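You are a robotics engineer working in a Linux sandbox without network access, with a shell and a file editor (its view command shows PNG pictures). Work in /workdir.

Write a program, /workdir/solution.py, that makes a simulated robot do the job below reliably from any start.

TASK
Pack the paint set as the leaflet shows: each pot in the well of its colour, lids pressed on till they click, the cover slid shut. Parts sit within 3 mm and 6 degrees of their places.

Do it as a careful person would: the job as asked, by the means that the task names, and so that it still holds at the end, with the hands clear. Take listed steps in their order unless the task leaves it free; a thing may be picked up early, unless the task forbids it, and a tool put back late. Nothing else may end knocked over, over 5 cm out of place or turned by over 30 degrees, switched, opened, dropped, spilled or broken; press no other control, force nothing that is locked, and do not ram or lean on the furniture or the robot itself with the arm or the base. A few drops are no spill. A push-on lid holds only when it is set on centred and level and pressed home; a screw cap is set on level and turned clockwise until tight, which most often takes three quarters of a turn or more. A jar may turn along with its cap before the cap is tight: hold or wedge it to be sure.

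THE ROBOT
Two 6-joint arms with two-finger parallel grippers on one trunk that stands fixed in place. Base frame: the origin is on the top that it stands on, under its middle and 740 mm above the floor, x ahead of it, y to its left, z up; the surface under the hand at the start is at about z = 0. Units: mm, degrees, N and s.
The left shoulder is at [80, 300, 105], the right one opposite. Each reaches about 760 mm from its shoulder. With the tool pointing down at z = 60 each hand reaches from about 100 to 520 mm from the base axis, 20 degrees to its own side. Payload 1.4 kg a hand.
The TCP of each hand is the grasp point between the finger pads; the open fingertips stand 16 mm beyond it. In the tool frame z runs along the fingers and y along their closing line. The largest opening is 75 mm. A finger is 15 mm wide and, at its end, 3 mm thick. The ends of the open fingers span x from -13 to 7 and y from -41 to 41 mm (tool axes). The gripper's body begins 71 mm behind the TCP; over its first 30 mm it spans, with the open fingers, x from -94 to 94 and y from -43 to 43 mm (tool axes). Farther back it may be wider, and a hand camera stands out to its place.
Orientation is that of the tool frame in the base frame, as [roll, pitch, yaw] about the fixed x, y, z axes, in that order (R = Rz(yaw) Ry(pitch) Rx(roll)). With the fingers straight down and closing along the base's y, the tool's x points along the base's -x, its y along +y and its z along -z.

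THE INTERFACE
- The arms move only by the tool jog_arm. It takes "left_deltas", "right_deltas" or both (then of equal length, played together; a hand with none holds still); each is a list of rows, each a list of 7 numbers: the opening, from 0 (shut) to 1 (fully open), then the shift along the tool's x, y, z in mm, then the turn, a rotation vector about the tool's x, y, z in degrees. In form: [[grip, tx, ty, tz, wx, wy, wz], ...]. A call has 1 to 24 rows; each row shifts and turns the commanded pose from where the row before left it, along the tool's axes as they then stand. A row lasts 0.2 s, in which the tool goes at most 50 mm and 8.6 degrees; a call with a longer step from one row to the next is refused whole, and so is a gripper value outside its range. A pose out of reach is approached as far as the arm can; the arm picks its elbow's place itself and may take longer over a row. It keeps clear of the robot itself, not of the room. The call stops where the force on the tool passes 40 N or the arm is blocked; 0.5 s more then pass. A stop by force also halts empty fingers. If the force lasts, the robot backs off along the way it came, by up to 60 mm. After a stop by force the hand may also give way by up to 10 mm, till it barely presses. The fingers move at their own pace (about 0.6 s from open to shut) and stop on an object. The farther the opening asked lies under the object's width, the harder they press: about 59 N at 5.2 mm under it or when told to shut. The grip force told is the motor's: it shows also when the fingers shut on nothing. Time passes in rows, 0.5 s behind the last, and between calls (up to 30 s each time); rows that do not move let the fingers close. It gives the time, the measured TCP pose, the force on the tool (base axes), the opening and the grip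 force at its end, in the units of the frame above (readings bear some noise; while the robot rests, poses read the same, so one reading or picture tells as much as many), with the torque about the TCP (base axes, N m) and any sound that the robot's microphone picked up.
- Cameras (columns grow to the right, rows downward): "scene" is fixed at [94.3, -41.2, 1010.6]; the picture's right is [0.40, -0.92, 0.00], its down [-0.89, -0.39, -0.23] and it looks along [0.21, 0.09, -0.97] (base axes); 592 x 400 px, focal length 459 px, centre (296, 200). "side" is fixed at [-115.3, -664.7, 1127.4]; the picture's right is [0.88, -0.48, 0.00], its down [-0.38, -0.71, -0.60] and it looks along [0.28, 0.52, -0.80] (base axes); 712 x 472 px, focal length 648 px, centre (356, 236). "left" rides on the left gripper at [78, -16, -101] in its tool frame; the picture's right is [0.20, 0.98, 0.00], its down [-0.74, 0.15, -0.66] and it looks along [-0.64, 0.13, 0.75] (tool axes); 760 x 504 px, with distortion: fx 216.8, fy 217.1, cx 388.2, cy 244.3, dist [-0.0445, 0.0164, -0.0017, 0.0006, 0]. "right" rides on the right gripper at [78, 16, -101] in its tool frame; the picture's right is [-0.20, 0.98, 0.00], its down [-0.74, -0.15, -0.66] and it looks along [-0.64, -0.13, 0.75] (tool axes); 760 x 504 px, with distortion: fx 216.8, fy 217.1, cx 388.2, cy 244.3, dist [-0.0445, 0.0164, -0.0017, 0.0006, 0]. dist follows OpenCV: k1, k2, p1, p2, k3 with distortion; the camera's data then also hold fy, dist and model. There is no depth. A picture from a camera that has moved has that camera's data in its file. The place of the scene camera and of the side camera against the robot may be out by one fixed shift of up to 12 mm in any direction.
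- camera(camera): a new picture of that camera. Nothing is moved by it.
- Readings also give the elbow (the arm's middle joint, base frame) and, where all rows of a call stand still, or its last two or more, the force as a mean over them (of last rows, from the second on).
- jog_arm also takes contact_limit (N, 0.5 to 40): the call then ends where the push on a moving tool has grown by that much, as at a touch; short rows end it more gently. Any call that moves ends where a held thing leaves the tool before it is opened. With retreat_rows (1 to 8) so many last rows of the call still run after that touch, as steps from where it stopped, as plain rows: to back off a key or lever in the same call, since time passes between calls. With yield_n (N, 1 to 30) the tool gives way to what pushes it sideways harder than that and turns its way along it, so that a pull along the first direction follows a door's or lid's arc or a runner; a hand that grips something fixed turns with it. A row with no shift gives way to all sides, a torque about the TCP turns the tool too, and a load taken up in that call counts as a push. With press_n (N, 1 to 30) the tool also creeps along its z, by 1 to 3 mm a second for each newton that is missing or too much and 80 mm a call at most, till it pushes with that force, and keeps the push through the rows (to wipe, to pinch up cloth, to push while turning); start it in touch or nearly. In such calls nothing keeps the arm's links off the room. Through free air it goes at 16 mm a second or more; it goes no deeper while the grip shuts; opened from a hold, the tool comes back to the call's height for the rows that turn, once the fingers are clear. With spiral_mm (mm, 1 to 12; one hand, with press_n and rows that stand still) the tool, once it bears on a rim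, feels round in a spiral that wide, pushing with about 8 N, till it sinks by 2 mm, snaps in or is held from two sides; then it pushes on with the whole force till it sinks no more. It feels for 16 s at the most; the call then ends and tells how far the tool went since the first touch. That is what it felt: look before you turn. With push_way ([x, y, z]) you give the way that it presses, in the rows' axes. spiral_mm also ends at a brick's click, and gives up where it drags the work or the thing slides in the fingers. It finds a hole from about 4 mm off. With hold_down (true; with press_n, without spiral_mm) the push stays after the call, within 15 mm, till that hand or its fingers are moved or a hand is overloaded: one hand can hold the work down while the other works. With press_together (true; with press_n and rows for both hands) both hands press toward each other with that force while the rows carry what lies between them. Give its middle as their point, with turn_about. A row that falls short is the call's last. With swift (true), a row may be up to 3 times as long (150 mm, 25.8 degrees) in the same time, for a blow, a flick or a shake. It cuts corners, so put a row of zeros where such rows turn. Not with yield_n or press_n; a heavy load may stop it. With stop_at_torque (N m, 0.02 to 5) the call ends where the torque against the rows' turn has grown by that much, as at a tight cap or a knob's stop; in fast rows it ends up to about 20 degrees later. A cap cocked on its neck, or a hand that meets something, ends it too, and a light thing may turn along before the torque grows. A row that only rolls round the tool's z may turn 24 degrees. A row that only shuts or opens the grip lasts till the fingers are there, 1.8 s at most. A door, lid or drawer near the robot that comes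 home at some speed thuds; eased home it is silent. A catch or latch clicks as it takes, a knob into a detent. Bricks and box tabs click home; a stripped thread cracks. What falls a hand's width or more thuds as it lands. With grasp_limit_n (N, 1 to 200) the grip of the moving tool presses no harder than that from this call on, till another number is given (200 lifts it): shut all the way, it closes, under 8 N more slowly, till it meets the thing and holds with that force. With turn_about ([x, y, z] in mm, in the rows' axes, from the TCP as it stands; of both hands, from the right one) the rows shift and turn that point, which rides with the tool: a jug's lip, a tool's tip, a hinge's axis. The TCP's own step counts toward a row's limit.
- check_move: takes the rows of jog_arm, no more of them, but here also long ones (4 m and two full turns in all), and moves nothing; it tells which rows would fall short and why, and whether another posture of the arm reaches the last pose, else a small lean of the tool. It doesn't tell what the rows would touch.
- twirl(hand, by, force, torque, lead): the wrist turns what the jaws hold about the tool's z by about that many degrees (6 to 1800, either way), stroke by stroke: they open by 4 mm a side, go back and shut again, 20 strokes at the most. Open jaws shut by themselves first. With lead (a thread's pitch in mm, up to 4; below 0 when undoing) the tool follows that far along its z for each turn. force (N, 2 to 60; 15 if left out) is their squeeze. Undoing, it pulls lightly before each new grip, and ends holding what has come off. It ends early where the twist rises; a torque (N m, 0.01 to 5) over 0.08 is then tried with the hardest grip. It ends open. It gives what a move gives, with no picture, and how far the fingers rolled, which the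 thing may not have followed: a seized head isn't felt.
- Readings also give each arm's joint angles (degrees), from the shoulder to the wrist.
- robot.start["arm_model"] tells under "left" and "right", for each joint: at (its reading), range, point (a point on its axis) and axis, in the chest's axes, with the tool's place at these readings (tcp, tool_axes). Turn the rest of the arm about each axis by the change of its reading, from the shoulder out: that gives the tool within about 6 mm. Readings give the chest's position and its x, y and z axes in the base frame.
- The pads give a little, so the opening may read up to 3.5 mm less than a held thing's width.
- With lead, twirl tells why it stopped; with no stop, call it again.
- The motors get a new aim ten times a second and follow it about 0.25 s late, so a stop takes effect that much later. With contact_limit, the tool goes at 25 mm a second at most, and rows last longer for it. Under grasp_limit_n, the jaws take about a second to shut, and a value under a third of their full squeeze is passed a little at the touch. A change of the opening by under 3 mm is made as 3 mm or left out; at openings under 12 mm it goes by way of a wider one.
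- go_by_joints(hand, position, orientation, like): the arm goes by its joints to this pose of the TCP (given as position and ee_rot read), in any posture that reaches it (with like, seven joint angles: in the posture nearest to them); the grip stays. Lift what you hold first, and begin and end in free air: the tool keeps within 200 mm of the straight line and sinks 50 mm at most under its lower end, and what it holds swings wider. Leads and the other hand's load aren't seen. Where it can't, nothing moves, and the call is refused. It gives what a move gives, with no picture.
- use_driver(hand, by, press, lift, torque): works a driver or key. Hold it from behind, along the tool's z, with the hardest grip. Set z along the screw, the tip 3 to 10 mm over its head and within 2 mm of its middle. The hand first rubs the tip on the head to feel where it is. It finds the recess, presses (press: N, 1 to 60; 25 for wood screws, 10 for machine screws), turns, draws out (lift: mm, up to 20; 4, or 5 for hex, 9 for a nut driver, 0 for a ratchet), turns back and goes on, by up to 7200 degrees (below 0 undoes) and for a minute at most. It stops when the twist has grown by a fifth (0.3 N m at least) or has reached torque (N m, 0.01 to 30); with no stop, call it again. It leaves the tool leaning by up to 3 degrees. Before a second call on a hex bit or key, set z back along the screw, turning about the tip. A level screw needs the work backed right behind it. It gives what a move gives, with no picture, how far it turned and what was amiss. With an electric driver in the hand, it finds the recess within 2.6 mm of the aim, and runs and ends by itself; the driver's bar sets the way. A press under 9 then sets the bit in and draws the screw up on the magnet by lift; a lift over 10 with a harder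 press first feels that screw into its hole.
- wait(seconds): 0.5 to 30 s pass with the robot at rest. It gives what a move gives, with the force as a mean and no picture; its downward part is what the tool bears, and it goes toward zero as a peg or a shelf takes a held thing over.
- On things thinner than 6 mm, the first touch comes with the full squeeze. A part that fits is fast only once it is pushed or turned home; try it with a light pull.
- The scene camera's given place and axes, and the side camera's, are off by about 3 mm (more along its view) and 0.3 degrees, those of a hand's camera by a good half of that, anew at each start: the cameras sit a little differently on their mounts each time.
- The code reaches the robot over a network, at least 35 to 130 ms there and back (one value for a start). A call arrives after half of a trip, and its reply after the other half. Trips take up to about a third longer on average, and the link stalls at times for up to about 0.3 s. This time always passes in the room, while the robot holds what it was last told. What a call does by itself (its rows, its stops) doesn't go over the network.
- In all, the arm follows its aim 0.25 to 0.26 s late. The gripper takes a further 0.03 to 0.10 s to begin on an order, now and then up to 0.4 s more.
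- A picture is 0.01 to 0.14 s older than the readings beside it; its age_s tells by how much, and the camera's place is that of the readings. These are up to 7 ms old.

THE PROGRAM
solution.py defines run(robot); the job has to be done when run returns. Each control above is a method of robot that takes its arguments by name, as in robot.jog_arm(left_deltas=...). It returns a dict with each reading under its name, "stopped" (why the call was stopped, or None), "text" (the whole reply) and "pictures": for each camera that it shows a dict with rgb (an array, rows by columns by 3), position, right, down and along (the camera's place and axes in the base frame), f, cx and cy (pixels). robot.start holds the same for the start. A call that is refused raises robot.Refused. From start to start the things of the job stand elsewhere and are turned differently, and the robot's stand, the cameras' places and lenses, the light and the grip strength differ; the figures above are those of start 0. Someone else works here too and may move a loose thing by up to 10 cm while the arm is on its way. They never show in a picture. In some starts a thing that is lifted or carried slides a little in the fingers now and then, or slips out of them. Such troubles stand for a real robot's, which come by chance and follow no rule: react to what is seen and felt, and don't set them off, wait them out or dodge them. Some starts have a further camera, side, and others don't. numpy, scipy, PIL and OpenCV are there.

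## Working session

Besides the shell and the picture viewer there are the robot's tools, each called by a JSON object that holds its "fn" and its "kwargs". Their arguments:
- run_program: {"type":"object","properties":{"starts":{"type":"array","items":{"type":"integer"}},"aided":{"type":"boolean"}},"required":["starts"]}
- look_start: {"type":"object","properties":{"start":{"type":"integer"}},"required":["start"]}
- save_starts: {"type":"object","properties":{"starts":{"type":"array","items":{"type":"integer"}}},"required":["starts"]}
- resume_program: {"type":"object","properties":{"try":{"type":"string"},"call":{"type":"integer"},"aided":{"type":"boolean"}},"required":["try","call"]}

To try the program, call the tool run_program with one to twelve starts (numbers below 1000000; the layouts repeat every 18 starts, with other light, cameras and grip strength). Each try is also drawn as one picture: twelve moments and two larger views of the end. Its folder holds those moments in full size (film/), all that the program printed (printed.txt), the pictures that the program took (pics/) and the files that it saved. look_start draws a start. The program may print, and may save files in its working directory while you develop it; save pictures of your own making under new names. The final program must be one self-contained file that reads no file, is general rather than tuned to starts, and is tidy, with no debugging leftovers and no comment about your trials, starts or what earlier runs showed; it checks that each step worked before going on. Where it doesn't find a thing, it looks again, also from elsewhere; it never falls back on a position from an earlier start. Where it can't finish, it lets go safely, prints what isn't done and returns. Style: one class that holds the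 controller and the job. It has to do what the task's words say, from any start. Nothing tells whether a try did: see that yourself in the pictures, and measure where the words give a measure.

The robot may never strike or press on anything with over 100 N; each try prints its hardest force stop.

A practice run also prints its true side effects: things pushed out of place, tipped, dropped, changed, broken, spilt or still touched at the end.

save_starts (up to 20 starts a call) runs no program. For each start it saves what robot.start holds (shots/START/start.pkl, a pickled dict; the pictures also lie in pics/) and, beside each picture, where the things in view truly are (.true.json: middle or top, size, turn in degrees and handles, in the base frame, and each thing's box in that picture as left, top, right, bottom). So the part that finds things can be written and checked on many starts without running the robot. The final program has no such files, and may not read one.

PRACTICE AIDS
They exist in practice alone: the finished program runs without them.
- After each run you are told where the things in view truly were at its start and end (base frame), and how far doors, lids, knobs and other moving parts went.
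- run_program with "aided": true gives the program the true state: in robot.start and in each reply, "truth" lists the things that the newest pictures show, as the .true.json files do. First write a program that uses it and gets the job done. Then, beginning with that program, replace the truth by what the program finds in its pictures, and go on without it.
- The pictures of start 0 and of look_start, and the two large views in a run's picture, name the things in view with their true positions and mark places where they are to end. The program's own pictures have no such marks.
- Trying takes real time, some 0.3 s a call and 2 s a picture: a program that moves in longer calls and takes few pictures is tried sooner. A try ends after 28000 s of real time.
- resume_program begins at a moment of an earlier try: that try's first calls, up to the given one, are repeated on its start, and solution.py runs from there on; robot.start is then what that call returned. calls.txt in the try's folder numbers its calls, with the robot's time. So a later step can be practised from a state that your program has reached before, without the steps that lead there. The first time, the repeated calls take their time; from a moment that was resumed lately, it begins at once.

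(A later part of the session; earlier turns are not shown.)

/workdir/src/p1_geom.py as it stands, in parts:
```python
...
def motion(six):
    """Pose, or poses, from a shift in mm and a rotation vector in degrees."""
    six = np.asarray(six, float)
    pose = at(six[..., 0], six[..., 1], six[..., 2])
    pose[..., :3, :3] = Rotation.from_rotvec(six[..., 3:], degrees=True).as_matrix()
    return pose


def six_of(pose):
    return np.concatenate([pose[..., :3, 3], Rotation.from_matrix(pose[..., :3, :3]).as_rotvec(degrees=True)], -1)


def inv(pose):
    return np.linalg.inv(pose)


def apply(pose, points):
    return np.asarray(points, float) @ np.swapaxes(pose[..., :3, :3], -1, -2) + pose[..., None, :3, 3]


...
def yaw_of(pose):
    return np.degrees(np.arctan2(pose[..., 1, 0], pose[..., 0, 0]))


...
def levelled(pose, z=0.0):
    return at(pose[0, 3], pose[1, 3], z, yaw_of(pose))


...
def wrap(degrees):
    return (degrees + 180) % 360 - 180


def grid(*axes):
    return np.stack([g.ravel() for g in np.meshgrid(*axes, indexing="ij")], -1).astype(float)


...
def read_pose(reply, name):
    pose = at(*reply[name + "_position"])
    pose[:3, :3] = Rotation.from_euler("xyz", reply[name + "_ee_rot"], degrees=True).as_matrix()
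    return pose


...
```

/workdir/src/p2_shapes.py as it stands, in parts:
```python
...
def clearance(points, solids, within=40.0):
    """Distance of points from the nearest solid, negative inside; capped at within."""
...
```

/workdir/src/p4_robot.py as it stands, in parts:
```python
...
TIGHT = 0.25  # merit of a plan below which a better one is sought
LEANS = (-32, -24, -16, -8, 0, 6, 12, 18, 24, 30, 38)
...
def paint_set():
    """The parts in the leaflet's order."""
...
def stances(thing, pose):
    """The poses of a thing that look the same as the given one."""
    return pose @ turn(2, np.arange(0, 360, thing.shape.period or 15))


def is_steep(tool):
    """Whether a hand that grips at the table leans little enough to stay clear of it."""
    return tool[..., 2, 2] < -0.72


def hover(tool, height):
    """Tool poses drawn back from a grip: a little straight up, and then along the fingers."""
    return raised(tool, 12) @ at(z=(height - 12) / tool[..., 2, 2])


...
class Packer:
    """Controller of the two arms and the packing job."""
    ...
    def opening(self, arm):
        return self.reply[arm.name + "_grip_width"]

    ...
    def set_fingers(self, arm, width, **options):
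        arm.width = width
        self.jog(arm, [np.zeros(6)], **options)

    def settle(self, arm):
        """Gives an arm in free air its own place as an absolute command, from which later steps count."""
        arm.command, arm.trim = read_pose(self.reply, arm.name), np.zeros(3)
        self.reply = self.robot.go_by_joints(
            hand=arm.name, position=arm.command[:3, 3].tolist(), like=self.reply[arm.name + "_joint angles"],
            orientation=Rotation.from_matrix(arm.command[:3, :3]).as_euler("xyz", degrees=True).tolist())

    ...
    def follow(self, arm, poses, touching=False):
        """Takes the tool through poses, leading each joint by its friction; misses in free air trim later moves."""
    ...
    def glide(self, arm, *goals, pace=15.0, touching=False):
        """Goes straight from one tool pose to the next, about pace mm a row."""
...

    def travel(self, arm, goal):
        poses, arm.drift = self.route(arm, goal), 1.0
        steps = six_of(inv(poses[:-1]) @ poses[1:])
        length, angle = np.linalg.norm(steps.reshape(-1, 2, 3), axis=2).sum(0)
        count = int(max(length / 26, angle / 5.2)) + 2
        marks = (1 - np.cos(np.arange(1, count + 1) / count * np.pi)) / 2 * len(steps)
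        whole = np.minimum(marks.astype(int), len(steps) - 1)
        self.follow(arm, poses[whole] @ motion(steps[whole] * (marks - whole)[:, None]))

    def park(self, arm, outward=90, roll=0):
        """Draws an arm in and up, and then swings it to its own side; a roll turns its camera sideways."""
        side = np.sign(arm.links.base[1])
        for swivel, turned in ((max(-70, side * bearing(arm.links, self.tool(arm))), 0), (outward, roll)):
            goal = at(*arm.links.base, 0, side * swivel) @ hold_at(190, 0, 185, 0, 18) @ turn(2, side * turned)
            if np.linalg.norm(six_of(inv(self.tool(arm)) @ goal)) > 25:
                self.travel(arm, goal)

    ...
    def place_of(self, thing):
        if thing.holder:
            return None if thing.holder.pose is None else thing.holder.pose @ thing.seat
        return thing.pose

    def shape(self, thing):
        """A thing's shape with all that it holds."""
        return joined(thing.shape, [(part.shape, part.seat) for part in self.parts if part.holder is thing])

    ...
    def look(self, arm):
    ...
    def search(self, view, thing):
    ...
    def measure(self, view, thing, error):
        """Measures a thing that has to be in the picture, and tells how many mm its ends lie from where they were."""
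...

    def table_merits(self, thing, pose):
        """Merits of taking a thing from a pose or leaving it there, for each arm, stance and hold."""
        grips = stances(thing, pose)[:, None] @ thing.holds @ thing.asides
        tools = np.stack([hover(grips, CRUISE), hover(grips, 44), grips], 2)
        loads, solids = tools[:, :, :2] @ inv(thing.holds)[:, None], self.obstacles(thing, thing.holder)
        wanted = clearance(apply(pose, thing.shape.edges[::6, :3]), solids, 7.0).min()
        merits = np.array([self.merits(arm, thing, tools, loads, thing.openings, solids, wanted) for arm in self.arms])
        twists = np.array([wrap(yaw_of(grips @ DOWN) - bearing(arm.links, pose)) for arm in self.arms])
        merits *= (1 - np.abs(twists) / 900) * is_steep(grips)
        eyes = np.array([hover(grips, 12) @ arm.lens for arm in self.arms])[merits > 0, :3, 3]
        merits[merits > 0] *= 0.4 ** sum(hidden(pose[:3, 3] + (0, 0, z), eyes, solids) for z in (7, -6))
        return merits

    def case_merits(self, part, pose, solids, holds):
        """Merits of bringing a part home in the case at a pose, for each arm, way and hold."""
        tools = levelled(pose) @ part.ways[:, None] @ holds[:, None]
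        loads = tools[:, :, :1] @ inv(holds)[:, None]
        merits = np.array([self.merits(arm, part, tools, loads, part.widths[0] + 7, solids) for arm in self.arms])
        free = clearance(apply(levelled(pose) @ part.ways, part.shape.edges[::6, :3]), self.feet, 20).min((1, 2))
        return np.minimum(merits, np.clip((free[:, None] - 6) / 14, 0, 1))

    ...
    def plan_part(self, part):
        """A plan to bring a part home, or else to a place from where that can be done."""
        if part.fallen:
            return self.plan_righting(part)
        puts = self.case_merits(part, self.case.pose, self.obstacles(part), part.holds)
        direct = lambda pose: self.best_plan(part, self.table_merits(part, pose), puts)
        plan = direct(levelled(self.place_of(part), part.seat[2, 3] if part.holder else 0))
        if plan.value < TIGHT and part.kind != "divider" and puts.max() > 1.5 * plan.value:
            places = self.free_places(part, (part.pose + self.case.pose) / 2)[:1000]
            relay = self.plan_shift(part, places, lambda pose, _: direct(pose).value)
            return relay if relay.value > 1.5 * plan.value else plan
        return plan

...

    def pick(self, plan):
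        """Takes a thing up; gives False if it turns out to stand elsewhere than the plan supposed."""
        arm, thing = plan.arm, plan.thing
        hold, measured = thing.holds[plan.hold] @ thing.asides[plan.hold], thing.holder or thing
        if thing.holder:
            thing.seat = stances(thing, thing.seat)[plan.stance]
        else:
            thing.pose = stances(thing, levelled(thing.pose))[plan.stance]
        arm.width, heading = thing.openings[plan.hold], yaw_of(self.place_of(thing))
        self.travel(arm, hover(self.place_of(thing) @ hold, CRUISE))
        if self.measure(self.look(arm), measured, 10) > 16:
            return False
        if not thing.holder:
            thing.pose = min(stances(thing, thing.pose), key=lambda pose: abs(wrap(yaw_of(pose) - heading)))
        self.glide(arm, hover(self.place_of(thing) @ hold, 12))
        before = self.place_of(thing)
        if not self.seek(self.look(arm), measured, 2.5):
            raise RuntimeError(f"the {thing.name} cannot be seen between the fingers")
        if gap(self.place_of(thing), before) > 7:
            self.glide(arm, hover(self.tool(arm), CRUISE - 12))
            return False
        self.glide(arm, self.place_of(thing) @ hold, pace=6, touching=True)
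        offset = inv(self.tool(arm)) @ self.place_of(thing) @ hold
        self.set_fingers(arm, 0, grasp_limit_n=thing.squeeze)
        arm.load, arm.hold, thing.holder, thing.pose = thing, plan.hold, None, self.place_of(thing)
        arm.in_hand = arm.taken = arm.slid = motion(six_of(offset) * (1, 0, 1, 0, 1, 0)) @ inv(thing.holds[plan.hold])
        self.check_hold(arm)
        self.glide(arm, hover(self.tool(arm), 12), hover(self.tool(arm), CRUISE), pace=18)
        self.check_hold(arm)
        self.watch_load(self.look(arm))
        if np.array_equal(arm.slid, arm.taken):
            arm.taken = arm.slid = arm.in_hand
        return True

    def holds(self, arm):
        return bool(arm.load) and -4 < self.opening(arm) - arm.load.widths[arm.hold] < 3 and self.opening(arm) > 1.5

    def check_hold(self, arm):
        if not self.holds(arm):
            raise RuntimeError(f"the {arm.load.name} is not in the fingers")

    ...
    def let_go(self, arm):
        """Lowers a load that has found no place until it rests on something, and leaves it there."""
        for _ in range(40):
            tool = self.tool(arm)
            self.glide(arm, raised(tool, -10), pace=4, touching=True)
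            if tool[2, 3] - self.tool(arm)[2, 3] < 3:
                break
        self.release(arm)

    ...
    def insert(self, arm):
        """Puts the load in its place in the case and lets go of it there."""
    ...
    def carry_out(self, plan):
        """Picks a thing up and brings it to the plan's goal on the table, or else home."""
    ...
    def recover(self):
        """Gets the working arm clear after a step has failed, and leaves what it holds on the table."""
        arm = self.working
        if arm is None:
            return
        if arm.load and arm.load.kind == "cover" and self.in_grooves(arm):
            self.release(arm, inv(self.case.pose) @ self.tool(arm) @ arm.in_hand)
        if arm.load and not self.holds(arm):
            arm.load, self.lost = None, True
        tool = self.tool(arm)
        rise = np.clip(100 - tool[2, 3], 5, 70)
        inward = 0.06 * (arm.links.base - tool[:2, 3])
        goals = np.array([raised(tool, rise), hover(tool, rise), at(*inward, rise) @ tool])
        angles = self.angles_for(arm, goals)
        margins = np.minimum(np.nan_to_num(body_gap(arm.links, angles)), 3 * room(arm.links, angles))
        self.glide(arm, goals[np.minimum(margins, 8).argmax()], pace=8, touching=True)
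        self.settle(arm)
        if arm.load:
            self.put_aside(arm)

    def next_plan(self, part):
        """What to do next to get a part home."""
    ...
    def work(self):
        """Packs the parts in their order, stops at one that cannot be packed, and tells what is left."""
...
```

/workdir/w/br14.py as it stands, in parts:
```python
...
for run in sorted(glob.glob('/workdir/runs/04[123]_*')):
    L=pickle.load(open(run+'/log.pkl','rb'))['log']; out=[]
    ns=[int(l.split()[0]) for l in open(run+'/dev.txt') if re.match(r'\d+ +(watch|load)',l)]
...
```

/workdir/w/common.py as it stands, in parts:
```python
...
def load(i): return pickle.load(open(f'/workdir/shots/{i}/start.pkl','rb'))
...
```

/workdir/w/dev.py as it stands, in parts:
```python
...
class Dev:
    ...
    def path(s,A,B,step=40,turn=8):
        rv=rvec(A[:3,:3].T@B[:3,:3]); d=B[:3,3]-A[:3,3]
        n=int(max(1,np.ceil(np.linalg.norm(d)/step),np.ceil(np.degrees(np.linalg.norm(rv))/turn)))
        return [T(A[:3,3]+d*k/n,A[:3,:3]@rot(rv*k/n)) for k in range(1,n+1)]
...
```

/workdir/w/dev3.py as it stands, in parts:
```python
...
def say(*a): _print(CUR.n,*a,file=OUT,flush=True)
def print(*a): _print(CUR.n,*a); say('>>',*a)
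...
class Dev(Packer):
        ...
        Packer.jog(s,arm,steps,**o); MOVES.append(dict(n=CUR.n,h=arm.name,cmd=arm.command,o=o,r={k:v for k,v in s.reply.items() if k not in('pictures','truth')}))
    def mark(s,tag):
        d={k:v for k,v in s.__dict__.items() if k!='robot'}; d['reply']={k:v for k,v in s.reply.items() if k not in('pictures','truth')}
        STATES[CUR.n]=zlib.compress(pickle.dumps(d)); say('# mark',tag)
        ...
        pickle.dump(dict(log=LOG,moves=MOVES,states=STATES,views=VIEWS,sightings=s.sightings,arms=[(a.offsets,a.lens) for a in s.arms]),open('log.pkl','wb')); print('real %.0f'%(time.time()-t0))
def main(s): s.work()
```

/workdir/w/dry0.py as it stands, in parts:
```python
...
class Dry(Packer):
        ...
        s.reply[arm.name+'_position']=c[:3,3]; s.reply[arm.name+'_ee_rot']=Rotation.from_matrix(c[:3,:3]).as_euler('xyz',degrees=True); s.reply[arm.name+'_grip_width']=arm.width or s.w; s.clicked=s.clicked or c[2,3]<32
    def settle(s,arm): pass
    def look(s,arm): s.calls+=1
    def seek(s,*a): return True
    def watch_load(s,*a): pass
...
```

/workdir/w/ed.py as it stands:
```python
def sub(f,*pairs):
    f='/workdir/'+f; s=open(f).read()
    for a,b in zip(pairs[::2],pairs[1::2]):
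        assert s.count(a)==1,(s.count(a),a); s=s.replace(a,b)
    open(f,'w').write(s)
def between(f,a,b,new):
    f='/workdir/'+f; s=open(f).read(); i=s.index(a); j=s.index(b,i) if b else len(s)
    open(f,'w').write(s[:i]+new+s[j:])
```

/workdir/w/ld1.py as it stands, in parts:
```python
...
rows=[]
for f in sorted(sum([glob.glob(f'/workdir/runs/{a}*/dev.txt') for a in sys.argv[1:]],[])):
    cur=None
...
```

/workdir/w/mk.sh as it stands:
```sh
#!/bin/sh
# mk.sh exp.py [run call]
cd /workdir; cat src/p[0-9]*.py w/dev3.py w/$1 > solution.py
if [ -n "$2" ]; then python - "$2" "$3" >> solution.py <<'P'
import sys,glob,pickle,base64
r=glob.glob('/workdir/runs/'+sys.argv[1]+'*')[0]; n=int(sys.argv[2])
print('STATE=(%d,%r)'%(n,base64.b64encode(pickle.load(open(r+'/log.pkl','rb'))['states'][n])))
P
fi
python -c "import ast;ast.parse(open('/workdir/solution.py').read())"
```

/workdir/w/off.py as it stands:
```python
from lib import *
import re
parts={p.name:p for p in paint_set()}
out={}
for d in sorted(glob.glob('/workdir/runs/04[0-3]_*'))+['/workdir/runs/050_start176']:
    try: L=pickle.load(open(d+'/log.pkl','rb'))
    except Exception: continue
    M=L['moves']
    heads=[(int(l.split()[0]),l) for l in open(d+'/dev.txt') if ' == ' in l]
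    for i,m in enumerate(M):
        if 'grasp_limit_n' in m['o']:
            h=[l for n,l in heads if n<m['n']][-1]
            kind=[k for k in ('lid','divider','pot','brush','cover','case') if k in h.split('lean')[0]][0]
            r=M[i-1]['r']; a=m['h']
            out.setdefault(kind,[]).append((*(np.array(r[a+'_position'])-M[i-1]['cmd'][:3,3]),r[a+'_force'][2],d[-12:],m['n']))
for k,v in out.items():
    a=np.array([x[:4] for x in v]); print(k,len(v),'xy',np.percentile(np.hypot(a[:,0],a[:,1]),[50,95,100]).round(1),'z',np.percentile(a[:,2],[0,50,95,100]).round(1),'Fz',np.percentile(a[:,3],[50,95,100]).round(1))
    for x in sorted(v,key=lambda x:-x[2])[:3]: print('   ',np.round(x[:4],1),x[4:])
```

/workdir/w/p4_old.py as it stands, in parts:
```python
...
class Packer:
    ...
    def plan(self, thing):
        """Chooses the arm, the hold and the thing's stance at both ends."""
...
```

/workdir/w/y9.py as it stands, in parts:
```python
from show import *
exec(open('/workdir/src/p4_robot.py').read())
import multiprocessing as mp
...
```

```bash
cd /workdir/w && sed -i '/^parts=/d' off.py && python off.py
```

```text
divider 193 xy [1.7 3.2 4.2] z [-1.8  4.3  6.6  9.6] Fz [1.8 2.9 4.6]
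    [0.6 1.1 9.6 1.8] ('043_start163', 45)
    [1.3 0.9 9.3 1. ] ('043_start163', 71)
    [-0.4  2.1  8.7  2.6] ('043_start163', 93)
pot 193 xy [1.5 3.4 5.1] z [-8.8  2.2  8.4 11.2] Fz [1.4 2.7 4.2]
    [ 0.9 -1.5 11.2  2.3] ('041_start139', 167)
    [-0.1 -1.4 10.7  1.9] ('043_start157', 173)
    [-0.  -1.5 10.3  1.6] ('040_start123', 143)
brush 61 xy [1.9 3.4 3.7] z [-2.   4.9  8.8 10.7] Fz [2.6 3.7 6.5]
    [ 0.2 -1.1 10.7  2.9] ('043_start157', 207)
    [ 1.4  0.7 10.7  3.1] ('041_start139', 232)
    [ 1.3  0.2 10.5  1.7] ('040_start121', 266)
lid 198 xy [1.8 4.3 6. ] z [-3.8  5.3  9.4 12.3] Fz [ 1.9  4.4 13.2]
    [ 2.4 -5.  12.3  3.8] ('042_start150', 256)
    [ 1.9  0.1 10.9  0.7] ('043_start162', 224)
    [-2.6 -0.6 10.2  1.4] ('040_start129', 281)
cover 56 xy [1.8 3.1 6. ] z [0.1 4.6 8.8 9.5] Fz [1.9 3.4 3.8]
    [ 2.  -1.5  9.5  1.8] ('043_start158', 345)
    [ 1.  -1.1  9.4  1.8] ('041_start139', 409)
    [0.9 1.1 9.3 0.9] ('040_start122', 317)
case 14 xy [1.4 1.8 2. ] z [2.6 5.2 6.6 6.6] Fz [2.  2.8 3. ]
    [ 0.3 -1.8  6.6  2.1] ('042_start149', 71)
    [ 0.3 -1.9  6.5  2.2] ('040_start131', 78)
    [0.3 0.3 6.2 2.2] ('041_start140', 169)
```

```bash
cd /workdir/w && cat > off.py <<'EOF'
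from lib import *
import re
exec(open('/workdir/src/p4_robot.py').read())
parts={p.name:p for p in paint_set()}
out={}
for d in sorted(glob.glob('/workdir/runs/04[0-3]_*')):
    try: L=pickle.load(open(d+'/log.pkl','rb'))
    except Exception: continue
    M=L['moves']
    heads=[(int(l.split()[0]),l) for l in open(d+'/dev.txt') if ' == ' in l]
    for i,m in enumerate(M):
        if 'grasp_limit_n' in m['o']:
            h=[l for n,l in heads if n<m['n']][-1]
            g=re.search(r'== (.*) (left|right) lean (\S+) hold (\d+)',h)
            if g[1] not in parts: continue
            p=parts[g[1]]; hold=int(g[4])*len(LEANS)+LEANS.index(int(g[3]))
            es=[e for e in L['log'] if e['n']==m['n']+2 and e['tool'] is not None]
            if not es: continue
            e=es[0 if p.kind!='brush' else 1]
            o=six_of(inv(e['tool'])@e['prior']@p.holds[hold])
            out.setdefault(p.kind,[]).append((o[0],o[2],d[-12:],m['n']))
for k,v in out.items():
    a=np.array([x[:2] for x in v]); print(k,len(v),'x',np.percentile(a[:,0],[0,5,50,95,100]).round(1),'z',np.percentile(a[:,1],[0,5,50,95,100]).round(1))
EOF
python off.py
```

```text
divider 189 x [-3.1 -2.2 -1.   0.2  0.7] z [-2.8 -1.5 -0.4  0.7  1.4]
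pot 188 x [-4.1 -2.9 -0.5  1.3  2.3] z [-4.  -2.1  0.2  2.2  3.3]
brush 60 x [-2.8 -1.9 -0.6  0.8  1.3] z [-1.3 -1.2 -0.3  1.4  3.3]
lid 194 x [-3.3 -2.2 -0.9  0.5  2.5] z [-2.7 -1.4 -0.2  1.2  3.4]
cover 54 x [-2.1 -1.8 -0.7  0.4  0.9] z [-1.9 -1.5 -0.5  0.8  1.1]
```

```bash
cd /workdir/w && cat > e131.py <<'EOF'
from ed import *
sub('src/p4_robot.py',
'''        merits *= (1 - np.abs(twists) / 900) * is_steep(grips)
''',
'''        merits *= (1 - np.abs(twists) / 900) * is_steep(grips)
        merits *= 0.1 ** (clearance(apply(grips, closing_way(thing.openings)), solids, 3).min(-1) < 0)
''',
'''def hover(tool, height):
''',
'''def closing_way(openings):
    """Points in the tool frame that the fingertips pass as they close from each opening."""
    x, share = grid((-7, 7), (-0.42, -0.33, -0.25, 0.25, 0.33, 0.42)).T
    return np.stack(np.broadcast_arrays(x, np.multiply.outer(openings, share), 13), -1)


def hover(tool, height):
''',
'''    def shape(self, thing):
''',
'''    def level_place(self, thing):
        return levelled(self.place_of(thing), thing.seat[2, 3] if thing.holder else 0)

    def shape(self, thing):
''',
'''        plan = direct(levelled(self.place_of(part), part.seat[2, 3] if part.holder else 0))
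''','''        plan = direct(self.level_place(part))
''',
'''        if self.measure(self.look(arm), measured, 10) > 16:
            return False
        if not thing.holder:
            thing.pose = min(stances(thing, thing.pose), key=lambda pose: abs(wrap(yaw_of(pose) - heading)))
''',
'''        shift = self.measure(self.look(arm), measured, 10)
        if not thing.holder:
            thing.pose = min(stances(thing, thing.pose), key=lambda pose: abs(wrap(yaw_of(pose) - heading)))
        if shift > 16 or shift > 4 and self.is_tight(plan):
            return False
''',
'''    def pick(self, plan):
''',
'''    def is_tight(self, plan):
        """Whether a plan leaves the hand little room at the place where the thing is now known to stand."""
        merits = self.table_merits(plan.thing, self.level_place(plan.thing))
        return min(plan.value, merits[plan.arm.side, 0, plan.hold]) < TIGHT

    def pick(self, plan):
''',
'''        self.set_fingers(arm, 0, grasp_limit_n=thing.squeeze)
        arm.load, arm.hold, thing.holder, thing.pose = thing, plan.hold, None, self.place_of(thing)
        arm.in_hand = arm.taken = arm.slid = motion(six_of(offset) * (1, 0, 1, 0, 1, 0)) @ inv(thing.holds[plan.hold])
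        self.check_hold(arm)
''',
'''        if np.linalg.norm(offset[:3, 3]) > 7:
            raise RuntimeError(f"the hand does not get to the {thing.name}")
        self.set_fingers(arm, 0, grasp_limit_n=thing.squeeze)
        arm.load, arm.hold = thing, plan.hold
        arm.in_hand = arm.taken = arm.slid = motion(six_of(offset) * (1, 0, 1, 0, 1, 0)) @ inv(thing.holds[plan.hold])
        self.check_hold(arm)
        thing.holder, thing.pose = None, self.place_of(thing)
''',
'''        if arm.load and not self.holds(arm):
            arm.load, self.lost = None, True
''',
'''        if arm.load and not self.holds(arm):
            if self.opening(arm) > 1.5:  # the fingers have caught something else, or the load askew
                self.let_go(arm)
            arm.load, self.lost = None, True
''',
'''"""Lowers a load that has found no place until it rests on something, and leaves it there."""''',
'''"""Lowers what the fingers hold until it rests on something, and leaves it there."""''')
EOF
python e131.py && cd .. && sh w/mk.sh none.py 050_start176 306
```

```text
(no output)
```

{"fn": "resume_program", "kwargs": {"try": "050_start176", "call": 306}}

```text
start 176: the program ran to its end; ended at 645 s after 73 calls; force stops 0; side effects: none; picture: runs/051_start176/film.png
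truly, at the start (base frame, mm): paint case middle [296.0, -247.0, 26.0], turned -89.0 degrees; long divider middle [300.0, 12.0, 14.0], turned 0.0 degrees; short divider middle [300.0, -23.0, 14.0], turned 0.0 degrees; short divider middle [300.0, -58.0, 14.0], turned 0.0 degrees; short divider middle [300.0, -93.0, 14.0], turned 0.0 degrees; paint pot middle [123.0, -526.0, 16.0], turned 76.0 degrees; paint pot middle [424.0, -176.0, 16.0], turned -169.0 degrees; paint pot middle [131.0, -401.0, 16.0], turned 7.0 degrees; paint pot middle [245.0, -391.0, 16.0], turned 179.0 degrees; chunky brush middle [118.0, -127.0, 6.0], turned -112.0 degrees; sliding cover middle [386.0, -612.0, 10.0], turned -77.0 degrees; pot lid middle [141.0, -306.0, 6.0], turned 113.0 degrees; pot lid middle [132.0, -184.0, 6.0], turned -63.0 degrees; pot lid middle [329.0, -436.0, 6.0], turned -47.0 degrees; pot lid middle [409.0, -268.0, 6.0], turned 24.0 degrees; roof plate middle [325.0, 205.0, 15.0], turned -90.0 degrees
truly, at the end (base frame, mm): paint case middle [309.0, -223.0, 26.0], turned -89.0 degrees; long divider middle [292.0, -223.0, 21.0], turned 91.0 degrees; short divider middle [308.0, -180.0, 21.0], turned 1.0 degrees; short divider middle [308.0, -223.0, 21.0], turned 1.0 degrees; short divider middle [309.0, -267.0, 21.0], turned 1.0 degrees; paint pot middle [328.0, -158.0, 20.0], turned -101.0 degrees; paint pot middle [328.0, -202.0, 20.0], turned -95.0 degrees; paint pot middle [329.0, -245.0, 20.0], turned 168.0 degrees; paint pot middle [329.0, -287.0, 20.0], turned -62.0 degrees; chunky brush middle [272.0, -224.0, 29.0], turned -89.0 degrees; sliding cover middle [309.0, -225.0, 54.0], turned -89.0 degrees; pot lid middle [329.0, -287.0, 35.0], turned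 -94.0 degrees; pot lid middle [329.0, -245.0, 35.0], turned 13.0 degrees; pot lid middle [328.0, -158.0, 35.0], turned -91.0 degrees; pot lid middle [328.0, -202.0, 35.0], turned 131.0 degrees; large raindrop piece middle [247.0, -805.0, 141.0], turned -105.0 degrees
335 cover: the hand does not get to the cover
344 cover: the right arm stopped short (stopped in row 7 (right hand): the held thing left the tool; the commanded pose is now the measured one)
379 The paint set is packed.
379 real 121
```

```bash
cd /workdir; d=$(ls -d runs/*_start176 | tail -1); echo $d; awk '/# mark cover/{exit} 1' $d/dev.txt | cut -c1-200
```

```text
runs/051_start176
306 # mark lid of the blue pot
306 == lid of the blue pot right lean -16 hold 1 val 0.01 from [ 130 -301    0    0] goal None case [ 307 -223    0  -90]
309   spot lid of the blue pot OK 66 0.86 [ 9.9  4.7 -1.  -0.9 -1.3 -0. ] z -1.0
309 == lid of the blue pot right lean -24 hold 0 val 0.16 from [ 140 -305   -1  -45] goal None case [ 307 -223    0  -90]
311   spot lid of the blue pot OK 65 0.98 [-0.7  0.3 -1.6  0.3  0.1  0. ] z -1.6
313   spot lid of the blue pot OK 64 0.92 [-0.1  0.4  1.4 -0.7 -0.9  0. ] z -0.2
317   load 43 0.6 [ 0.4 -0.2 -0.6 -0.1 -0.1  0. ] k0 [0. 1. 3.] w 31.0
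320   watch [ 6.7  3.4 38.1 -0.6  0.1  2.3] case 545 0.8 1.2 | load 43 0.81 [-0.2  0.1 -0.2 -0.2 -0.2  0. ] k0 [0. 5. 5.] w 31.0 trim [-2.  -1.7  0.3]
322   watch [  2.7  -0.9  21.7   0.  -14.1   3. ] case 550 0.76 1.4 | load 42 0.76 [-0.1 -0.4 -0.1 -0.2 -0.1  0. ] k0 [0. 8. 9.] w 31.0 trim [-2.1 -3.3 -0.7]
323   push [ -4.5  -0.5   7.2  -0.2 -13.3   2.6] F [1.1, 0.7, 4.6]
324   push [ 2.6 -0.2  0.2 -0.1  0.8  2.3] F [-2.7, -1.6, 0.4]
325   push [ 3.7 -0.5 -1.6 -0.2  0.3  2.2] 5 N F [1.4, 0.5, 8.0]
326   push [ 3.6 -0.2 -2.4 -0.2  0.2  2.3] 10 N F [-1.5, -0.4, 13.0]
327   !! jog_arm None snap []
327   push [ 4.4 -0.2 -3.9 -0.   0.2  2.5] 15 N F [0.4, -0.8, 16.7]
```

```bash
cd /workdir; awk '/# mark cover/{p=1} p' runs/051_start176/dev.txt | cut -c1-200 | head -60; python - <<'EOF'
import sys; sys.path.insert(0,'w')
from lib import *
L=pickle.load(open('runs/051_start176/log.pkl','rb'))
for m in L['moves']:
    if 330<=m['n']<=348:
        r=m['r']; print(m['n'],m['h'],'cmd',m['cmd'][:3,3].round(1),'pos',r['right_position'],r['right_ee_rot'],'F',r['right_force'],'T',r['right_wrist_torque'],'w',r['right_grip_width'],r['right_joint angles'])
EOF
python w/show.py 051_start176 332,334,339,341 1.0 "(130,0,650,330)"
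```

```text
330 # mark cover
330 == cover right lean 24 hold 0 val 0.81 from [ 389 -612    0  103] goal None case [ 308 -224    0  -90]
332   spot cover OK 302 0.94 [-2.7 -5.4 -1.7 -1.  -0.3 -0.2] z -1.7
334   spot cover OK 285 0.95 [-1.5  1.6 -0.2 -0.1  0.1  0.3] z -1.9
335 >> cover: the hand does not get to the cover
337 == cover right lean 38 hold 0 val 0.70 from [ 384 -609   -2  -77] goal None case [ 308 -224    0  -90]
339   spot cover OK 302 0.97 [ 1.6 -1.5 -0.6 -1.  -0.4 -0.1] z -0.6
341   spot cover OK 284 0.92 [-2.1  1.7 -1.6 -0.1  0.3  0.1] z -2.2
344   !! jog_arm stopped in row 7 (right hand): the held thing left the tool; the commanded pose is now the measured one None ['stopped in row 7 (right hand): the held thing left the tool; the command
344 >> cover: the right arm stopped short (stopped in row 7 (right hand): the held thing left the tool; the commanded pose is now the measured one)
350   locate case 1 0.7 [ 307 -221    0  -89]
350   locate cover 1 0.85 [ 362 -617    0  103]
350 == cover right lean 18 hold 0 val 0.56 from [ 362 -617    0  103] goal None case [ 307 -221    0  -89]
353   spot cover OK 294 0.94 [-3.7 -3.1 -1.5 -1.  -0.3  0.1] z -1.5
355   spot cover OK 278 0.93 [ 0.2 -0.7  0.4 -0.1 -0.  -0.1] z -1.1
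359   load 247 0.97 [ 0.1  0.3  0.1  0.2 -0.2  0. ] k0 [0. 0. 0.] w 13.3
361   watch [167.3   1.   21.1   0.2   0.8  -0.2] case 636 0.74 1.2 | load 248 0.94 [-0.3  0.  -0.1 -0.  -0.   0. ] k0 [0. 0. 0.] w 13.3 trim [ 0.1 -1.1  1.7]
363   watch [166.6  -5.5  13.2  -5.3   1.1  -0.2] case 717 0.78 0.3 | load 248 0.97 [-0.2  0.  -0.   0.   0.   0. ] k0 [ 0. -0. -0.] w 13.3 trim [ 0.6 -1.6  2. ]
364   push [166.7   1.5   1.1  -0.3  -0.4  -0.1] F [2.9, -1.3, 0.7]
365   watch [166.2   0.9   0.6  -0.1  -0.3  -0.3] case 650 0.72 0.8 | load 243 0.98 [-0.3  0.  -0.1  0.1  0.1  0.1] k0 [0. 0. 0.] w 13.3 trim [ 0.6 -1.6  2. ]
366   push [121.3  -0.4   1.1   0.1  -0.3  -0.1] F [3.5, -1.8, -0.2]
367   watch cover [122.   -0.9   1.1  -0.4  -0.4  -0.2] True | load 201 0.97 [-0.5  0.  -0.1  0.   0.2 -0. ] k0 [0. 0. 0.] w 13.3
370   push [126.5   0.    3.8   0.3   0.   -0.1] F [-0.2, 0.9, -1.6]
371   push [52.5  0.   0.9 -0.3 -0.3 -0.3] F [0.3, -2.3, 0.2]
372   watch cover [51.2 -0.6  0.7 -0.1 -0.3 -0.1] True | load 155 0.92 [-1.  -0.1 -0.   0.2  0.4  0.2] k0 [0. 0. 0.] w 21.2
373   push [-1.1 -0.   0.3 -0.6 -1.2 -0.2] F [1.6, -0.7, 0.3]
374   watch cover [ 0.3  0.9 -0.6 -0.4 -0.3 -0.3] True | load 79 0.9 [-0.9  1.3 -0.3  0.5  1.3  0. ] k0 [0. 4. 4.] w 21.2
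379 >> The paint set is packed.
379 >> real 121
330 right cmd [ 329.7 -278.    89.7] pos [331.0, -272.2, 85.3] [178.9, -25.7, -80.4] F [2.3, 1.4, -1.5] T [0.06, -0.02, 0.01] w 39.1 [28.4, 9.4, 0.0, 112.0, 68.5, 113.8, -68.8]
331 right cmd [ 363.4 -629.3   88.2] pos [378.4, -614.9, 93.9] [-178.4, 24.6, -161.8] F [-3.2, 3.8, -1.2] T [0.0, 0.01, 0.01] w 34.2 [-47.8, 32.9, 0.0, 68.9, 66.2, 68.4, -63.4]
333 right cmd [ 376.5 -617.    24.9] pos [393.8, -608.1, 36.0] [-178.2, 23.9, -161.8] F [0.1, -0.6, 2.0] T [0.09, 0.05, 0.04] w 34.2 [-45.5, 35.2, 0.0, 78.3, 53.7, 69.6, -61.0]
335 right cmd [ 374.2 -618.2   15. ] pos [392.6, -607.8, 22.7] [-178.4, 23.6, -161.8] F [1.5, -1.1, 3.2] T [0.03, 0.14, 0.04] w 34.2 [-45.5, 35.9, 0.0, 80.2, 51.5, 69.7, -61.2]
336 right cmd [ 387.2 -612.4   92. ] pos [402.5, -602.6, 97.0] [-177.6, 24.0, -159.5] F [-4.4, 4.8, -2.4] T [-0.03, -0.05, -0.01] w 34.2 [-44.2, 34.5, 0.0, 65.5, 66.8, 69.5, -61.8]
338 right cmd [ 338.4 -623.4   92.6] pos [337.0, -623.7, 88.8] [-178.5, 38.1, -164.1] F [4.0, -8.1, 2.1] T [0.15, 0.12, -0.04] w 34.2 [-58.1, 24.6, 0.0, 85.3, 56.3, 54.1, -69.0]
340 right cmd [ 379.6 -612.5   26.8] pos [379.3, -613.7, 34.2] [-178.2, 37.4, -164.1] F [-2.8, 2.2, 1.0] T [0.03, -0.03, 0.07] w 34.2 [-52.1, 29.4, 0.0, 90.9, 41.8, 56.6, -61.9]
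342 right cmd [ 381.5 -610.9   14. ] pos [381.8, -612.5, 22.1] [-178.2, 37.0, -163.7] F [-0.4, 0.2, 1.9] T [0.1, 0.11, 0.03] w 34.2 [-51.6, 30.4, 0.0, 92.1, 39.7, 56.9, -62.0]
343 right cmd [ 381.5 -610.9   14. ] pos [382.4, -613.0, 22.0] [-177.9, 37.1, -163.6] F [-0.1, -1.0, 2.6] T [0.14, -0.01, -0.04] w 13.3 [-51.6, 30.5, 0.0, 92.1, 39.5, 56.9, -62.0]
344 right cmd [ 343.9 -623.8   97.3] pos [345.1, -622.4, 85.3] [-178.1, 36.8, -163.7] F [0.8, 1.1, 0.4] T [0.0, 0.01, 0.02] w 0.0 [-56.5, 25.3, 0.0, 84.7, 55.5, 55.8, -67.6]
345 right cmd [ 346.5 -623.3  111.2] pos [346.1, -623.1, 102.2] [-178.2, 36.7, -163.8] F [-0.1, 1.9, -2.1] T [-0.08, -0.02, 0.0] w 0.0 [-56.4, 25.2, 0.0, 80.9, 59.2, 55.9, -67.5]
347 left cmd [ 62.3 486.7 196.1] pos [346.2, -622.8, 101.9] [-178.2, 36.7, -163.8] F [0.3, -0.3, -0.3] T [0.02, 0.01, 0.01] w 0.0 [-56.4, 25.2, 0.0, 81.0, 59.2, 55.9, -67.5]
348 right cmd [ 183.9 -441.4  199.5] pos [184.0, -442.7, 196.2] [-179.7, 18.1, 133.6] F [-0.2, 0.6, -4.2] T [-0.08, -0.13, 0.11] w 0.0 [-48.9, -22.2, 0.0, 105.3, 78.8, 89.5, -2.4]
```

```bash
cd /workdir; python - <<'EOF'
import sys; sys.path.insert(0,'w')
from lib import *
L=pickle.load(open('runs/051_start176/log.pkl','rb'))
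for m in L['moves']:
    if m['n']<=336:
        r=m['r']; p=read_pose(r,'right'); print(m['n'],m['h'],'cmd',m['cmd'][:3,3].round(1),'d',(p[:3,3]-m['cmd'][:3,3]).round(1),'rot',Rotation.from_matrix(p[:3,:3]@m['cmd'][:3,:3].T).as_rotvec(degrees=True).round(1),'F',r['right_force'],r['right_joint angles'],[l for l in r['text'].split('\n') if not l.startswith(('clock','left_','right_','chest'))])
EOF
```

```text
307 right cmd [ 150.3 -299.6   86.2] d [12.6 -2.5 -1.8] rot [-1.5 -1.6  7.5] F [3.1, 0.0, 1.4] [-17.5, -14.6, 0.0, 131.2, 78.0, 84.7, 18.2] ["right joints allow a turn about the tool's z of: [10.0, -20.0]"]
308 right cmd [ 150.3 -299.6   86.2] d [ 6.1 -2.9 -1.1] rot [-1.  -1.   3.2] F [2.0, -0.1, 0.3] [-20.6, -16.0, 0.0, 132.4, 78.8, 84.0, 19.3] ["right joints allow a turn about the tool's z of: [0.0, -20.0]"]
310 right cmd [ 153.  -330.4   87.2] d [ 3.2 -0.7 -3.1] rot [-1.2 -0.6  2.7] F [-0.3, 2.1, -1.1] [-38.1, -6.7, 0.0, 129.5, 80.5, 82.0, 15.6] ["right joints allow a turn about the tool's z of: [70.0, -120.0]"]
312 right cmd [ 136.4 -304.4   28. ] d [ 3.8 -2.6  1.7] rot [-0.9 -0.4  3. ] F [-0.6, -1.4, 1.7] [-35.1, -6.0, 0.0, 143.1, 66.6, 80.8, 18.4] ["right joints allow a turn about the tool's z of: [0.0, -10.0]"]
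314 right cmd [ 134.8 -306.6   16.8] d [ 6.2 -1.8  2.8] rot [-0.3 -1.   2.8] F [0.2, -2.0, 3.2] [-34.6, -5.1, 0.0, 144.4, 63.6, 81.5, 19.6] ["right joints allow a turn about the tool's z of: [10.0, -10.0]"]
315 right cmd [ 134.8 -306.6   16.8] d [ 6.3 -1.3  2.9] rot [-0.2 -0.8  2.6] F [0.9, -3.3, 2.7] [-34.6, -4.9, 0.0, 144.4, 63.6, 81.3, 19.7] ["right joints allow a turn about the tool's z of: [20.0, -10.0]"]
316 right cmd [ 151.7 -329.8   87.7] d [ 4.5  2.3 -2.7] rot [-0.7 -1.   2.3] F [-1.0, 2.5, -1.9] [-35.4, -7.3, 0.0, 129.5, 80.8, 82.8, 16.7] ["right joints allow a turn about the tool's z of: [80.0, -120.0]"]
318 right cmd [ 325.9 -284.    86.9] d [-15.  -4.  -2.] rot [  0.   -0.  -12.3] F [3.6, 1.4, 0.5] [23.7, 11.5, 0.0, 109.1, 73.9, 109.6, -54.8] ["right joints allow a turn about the tool's z of: [180.0, -60.0]"]
319 right cmd [ 325.9 -284.    86.9] d [ 0.5  7.5 -0.5] rot [-0.4  0.1  1.8] F [3.4, 1.0, 1.1] [27.0, 9.8, 0.0, 110.9, 70.4, 112.2, -65.8] ["right joints allow a turn about the tool's z of: [200.0, -50.0]"]
321 right cmd [ 327.9 -294.    68.1] d [3.  7.7 2. ] rot [-1.2 -0.1  2.4] F [2.0, 2.0, 1.2] [17.8, 4.5, 0.0, 114.9, 63.5, 99.5, -77.3] ["right joints allow a turn about the tool's z of: [210.0, -30.0]"]
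323 right cmd [ 324.9 -297.2   44.2] d [ 5.6  4.  11.3] rot [-1.8 -1.5  3.3] F [1.1, 0.7, 4.6] [16.9, 5.2, 0.0, 117.9, 59.9, 100.3, -77.7] ["right joints allow a turn about the tool's z of: [210.0, -40.0]"]
324 right cmd [ 328.5 -287.2   46.5] d [1.2 5.6 1.6] rot [-0.1 -0.3  2.5] F [-2.7, -1.6, 0.4] [25.8, 13.3, 0.0, 116.0, 61.7, 112.5, -66.7] ["right joints allow a turn about the tool's z of: [200.0, -50.0]"]
325 right cmd [ 323.  -280.7   29.8] d [ 6.9  0.1 16.5] rot [-3.  -2.1  2.8] F [1.4, 0.5, 8.0] [25.8, 13.4, 0.0, 116.1, 61.2, 112.1, -66.7] ["right joints allow a turn about the tool's z of: [200.0, -50.0]"]
326 right cmd [ 320.8 -273.6   18.6] d [ 8.8 -7.2 26.9] rot [-5.6 -3.1  3.4] F [-1.5, -0.4, 13.0] [25.8, 13.3, 0.0, 116.4, 61.0, 112.0, -66.9] ["right joints allow a turn about the tool's z of: [200.0, -50.0]"]
327 right cmd [ 318.8 -266.1    7.9] d [ 10.9 -13.9  36.1] rot [-8.4 -3.8  3.9] F [0.4, -0.8, 16.7] [25.9, 13.6, 0.0, 116.5, 60.8, 112.0, -66.9] ["right joints allow a turn about the tool's z of: [200.0, -50.0]", 'heard: snap']
328 right cmd [ 329.7 -280.    44. ] d [0.7 1.3 4.5] rot [-1.7 -0.2  2. ] F [0.8, -1.0, -0.7] [27.1, 13.4, 0.0, 116.4, 61.4, 113.7, -67.4] ["right joints allow a turn about the tool's z of: [200.0, -50.0]"]
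329 right cmd [ 329.7 -280.    44. ] d [0.6 4.5 3.1] rot [-1.2 -0.1  2.3] F [-0.3, -1.1, 0.0] [27.5, 13.4, 0.0, 116.4, 61.1, 113.2, -67.4] ["right joints allow a turn about the tool's z of: [200.0, -50.0]"]
330 right cmd [ 329.7 -278.    89.7] d [ 1.3  5.8 -4.4] rot [-0.5  0.2  2.3] F [2.3, 1.4, -1.5] [28.4, 9.4, 0.0, 112.0, 68.5, 113.8, -68.8] ["right joints allow a turn about the tool's z of: [200.0, -40.0]"]
331 right cmd [ 363.4 -629.3   88.2] d [15.  14.4  5.7] rot [-0.6  0.1  3. ] F [-3.2, 3.8, -1.2] [-47.8, 32.9, 0.0, 68.9, 66.2, 68.4, -63.4] ["right joints allow a turn about the tool's z of: [190.0, -50.0]"]
333 right cmd [ 376.5 -617.    24.9] d [17.3  8.9 11.1] rot [-0.8 -1.6  2.8] F [0.1, -0.6, 2.0] [-45.5, 35.2, 0.0, 78.3, 53.7, 69.6, -61.0] ["right joints allow a turn about the tool's z of: [180.0, -50.0]"]
335 right cmd [ 374.2 -618.2   15. ] d [18.4 10.4  7.7] rot [-0.6 -1.2  3.1] F [1.5, -1.1, 3.2] [-45.5, 35.9, 0.0, 80.2, 51.5, 69.7, -61.2] ["right joints allow a turn about the tool's z of: [180.0, -50.0]"]
336 right cmd [ 387.2 -612.4   92. ] d [15.3  9.8  5. ] rot [-0.6 -0.7  2. ] F [-4.4, 4.8, -2.4] [-44.2, 34.5, 0.0, 65.5, 66.8, 69.5, -61.8] ["right joints allow a turn about the tool's z of: [190.0, -50.0]"]
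```

```bash
cd /workdir/w && cat > drift.py <<'EOF'
from lib import *
allv=[]
for d in sorted(glob.glob('/workdir/runs/04[0-3]_*'))+sorted(glob.glob('/workdir/runs/05[0-9]_*')):
    try: L=pickle.load(open(d+'/log.pkl','rb'))
    except Exception: continue
    M=L['moves']; cams={v['n'] for v in L['views']}; v=[]
    for m in M:
        if m['n']+1 in cams and abs(m['r'][m['h']+'_force'][2])<5:
            p=read_pose(m['r'],m['h']); rot=Rotation.from_matrix(p[:3,:3]@m['cmd'][:3,:3].T).as_rotvec(degrees=True)
            v.append((m['n'],np.linalg.norm((p-m['cmd'])[:2,3]),*rot))
    v=np.array(v); allv.append(v)
    bad=v[(np.abs(v[:,4])>1.8)|(v[:,1]>9)]
    if len(bad)>1: print(d[-12:],len(bad),' '.join('%d:%.0fmm/%.1f'%(b[0],b[1],b[4]) for b in bad[:12]))
a=np.vstack(allv); print(len(a),np.percentile(np.abs(a[:,1:]),[50,90,99,99.8],axis=0))
EOF
python drift.py
```

```text
050_start176 2 308:7mm/3.3 310:3mm/3.0
051_start176 7 308:7mm/3.2 310:3mm/2.7 312:5mm/3.0 316:5mm/2.3 321:8mm/2.4 331:21mm/3.0 333:19mm/2.8
5136 [[1.92 0.38 0.44 0.29]
 [4.32 0.85 0.9  0.78]
 [6.62 1.28 1.32 1.07]
 [7.94 1.56 1.49 1.32]]
```

```bash
cd /workdir/w && cat >> drift.py <<'EOF'
a=np.vstack(allv[:-2]); n=np.linalg.norm(a[:,2:],axis=1); print(np.percentile(n,[50,90,99,99.8,100]), (n>2.2).sum(),(n>2.4).sum(), np.sort(a[:,1])[-6:], np.sort(np.abs(a[:,4]))[-6:])
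print(allv[-1][:12])
EOF
python drift.py | tail -14
```

```text
 [7.94 1.56 1.49 1.32]]
[0.84 1.25 1.61 1.87 3.16] 4 3 [ 8.13  8.22  8.22  8.28  9.25 12.57] [1.2  1.23 1.27 1.28 1.3  1.32]
[[308.     6.74  -1.01  -1.05   3.21]
 [310.     3.24  -1.21  -0.55   2.69]
 [312.     4.58  -0.86  -0.41   3.03]
 [316.     5.05  -0.65  -0.96   2.28]
 [319.     7.48  -0.41   0.14   1.75]
 [321.     8.21  -1.17  -0.15   2.4 ]
 [331.    20.8   -0.58   0.14   2.98]
 [333.    19.43  -0.82  -1.64   2.84]
 [338.     1.48   0.79   1.02  -0.29]
 [340.     1.27  -0.33  -0.94   0.15]
 [349.     0.57   0.11   0.07   0.41]
 [352.     3.27  -0.55  -0.1   -0.88]]
```

```bash
cd /workdir/w && cat > e132.py <<'EOF'
from ed import *
sub('src/p4_robot.py',
'''        self.follow(arm, poses[whole] @ motion(steps[whole] * (marks - whole)[:, None]))
''',
'''        self.follow(arm, poses[whole] @ motion(steps[whole] * (marks - whole)[:, None]))
        astray = six_of(inv(arm.command) @ read_pose(self.reply, arm.name))
        if np.linalg.norm(astray[3:]) > 2.2:  # close to its own body the robot cuts steps short without telling
            self.settle(arm)
            self.glide(arm, goal)
''',
'''    def travel(self, arm, goal):
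''','''    def travel(self, arm, goal):
        """Takes the tool to a pose through free air."""
''')
EOF
python e132.py && cd .. && python - <<'EOF'
s=open('/workdir/w/src_ctx12/p4_robot.py').read()
i=s.index('    def table_merits'); j=s.index('    def case_merits'); k=s.index('    def pick('); l=s.index('    def holds(')
t=s.index('    def travel('); u=s.index('    def park(')
open('/workdir/w/oldpick.py','w').write('class Old(Dev):\n'+s[i:j]+s[k:l]+s[t:u]+'''
def main(s):
    # the first pick as before, to get into the state with the post between the fingers
    part=s.parts[-2]; s.__class__=Old; s.failures=[]
    try: s.carry_out(s.next_plan(part))
    except RuntimeError as e: print('old pick:',e,s.opening(s.working))
    s.__class__=Dev
    s.recover(); s.work()
''')
EOF
sed -i 's/^    def settle(s.*//' w/dev3.py && python - <<'EOF'
s=open('/workdir/w/dev3.py').read()
if 'def settle' not in s:
    s=s.replace("    def mark(s,tag):","    def settle(s,arm):\n        say('  settle',arm.name,six_of(inv(arm.command)@read_pose(s.reply,arm.name))); Packer.settle(s,arm)\n    def mark(s,tag):")
    open('/workdir/w/dev3.py','w').write(s)
EOF
sh w/mk.sh oldpick.py 050_start176 306
```

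```text
(no output)
```

{"fn": "resume_program", "kwargs": {"try": "050_start176", "call": 306}}

```text
start 176: the program ran to its end; ended at 894 s after 174 calls; force stops 0; side effects: none; picture: runs/052_start176/film.png
truly, at the start (base frame, mm): paint case middle [296.0, -247.0, 26.0], turned -89.0 degrees; long divider middle [300.0, 12.0, 14.0], turned 0.0 degrees; short divider middle [300.0, -23.0, 14.0], turned 0.0 degrees; short divider middle [300.0, -58.0, 14.0], turned 0.0 degrees; short divider middle [300.0, -93.0, 14.0], turned 0.0 degrees; paint pot middle [123.0, -526.0, 16.0], turned 76.0 degrees; paint pot middle [424.0, -176.0, 16.0], turned -169.0 degrees; paint pot middle [131.0, -401.0, 16.0], turned 7.0 degrees; paint pot middle [245.0, -391.0, 16.0], turned 179.0 degrees; chunky brush middle [118.0, -127.0, 6.0], turned -112.0 degrees; sliding cover middle [386.0, -612.0, 10.0], turned -77.0 degrees; pot lid middle [141.0, -306.0, 6.0], turned 113.0 degrees; pot lid middle [132.0, -184.0, 6.0], turned -63.0 degrees; pot lid middle [329.0, -436.0, 6.0], turned -47.0 degrees; pot lid middle [409.0, -268.0, 6.0], turned 24.0 degrees; roof plate middle [325.0, 205.0, 15.0], turned -90.0 degrees
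truly, at the end (base frame, mm): paint case middle [310.0, -223.0, 26.0], turned -89.0 degrees; long divider middle [293.0, -223.0, 21.0], turned 91.0 degrees; short divider middle [309.0, -181.0, 21.0], turned 1.0 degrees; short divider middle [309.0, -223.0, 21.0], turned 1.0 degrees; short divider middle [310.0, -267.0, 21.0], turned 1.0 degrees; paint pot middle [330.0, -201.0, 20.0], turned -95.0 degrees; paint pot middle [330.0, -245.0, 20.0], turned 168.0 degrees; chunky brush middle [272.0, -225.0, 29.0], turned -89.0 degrees; sliding cover middle [310.0, -225.0, 54.0], turned -89.0 degrees; pot lid middle [330.0, -288.0, 35.0], turned -163.0 degrees; pot lid middle [330.0, -245.0, 35.0], turned 13.0 degrees; pot lid middle [329.0, -159.0, 35.0], turned -92.0 degrees; pot lid middle [330.0, -201.0, 35.0], turned 131.0 degrees; large raindrop piece middle [247.0, -805.0, 141.0], turned -105.0 degrees; cap bead middle [187.0, 360.0, 9.0], turned -90.0 degrees; umbrella piece middle [363.0, -806.0, 141.0], turned -70.0 degrees
313 old pick: the lid of the blue pot is not in the fingers 10.4
338 lid of the blue pot: the lid of the blue pot is not in the fingers
363 lid of the blue pot: the lid of the blue pot is not in the fingers
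388 lid of the blue pot: the lid of the blue pot is not in the fingers
414 lid of the blue pot: the lid of the blue pot is not in the fingers
480 The paint set is packed.
480 real 289
```

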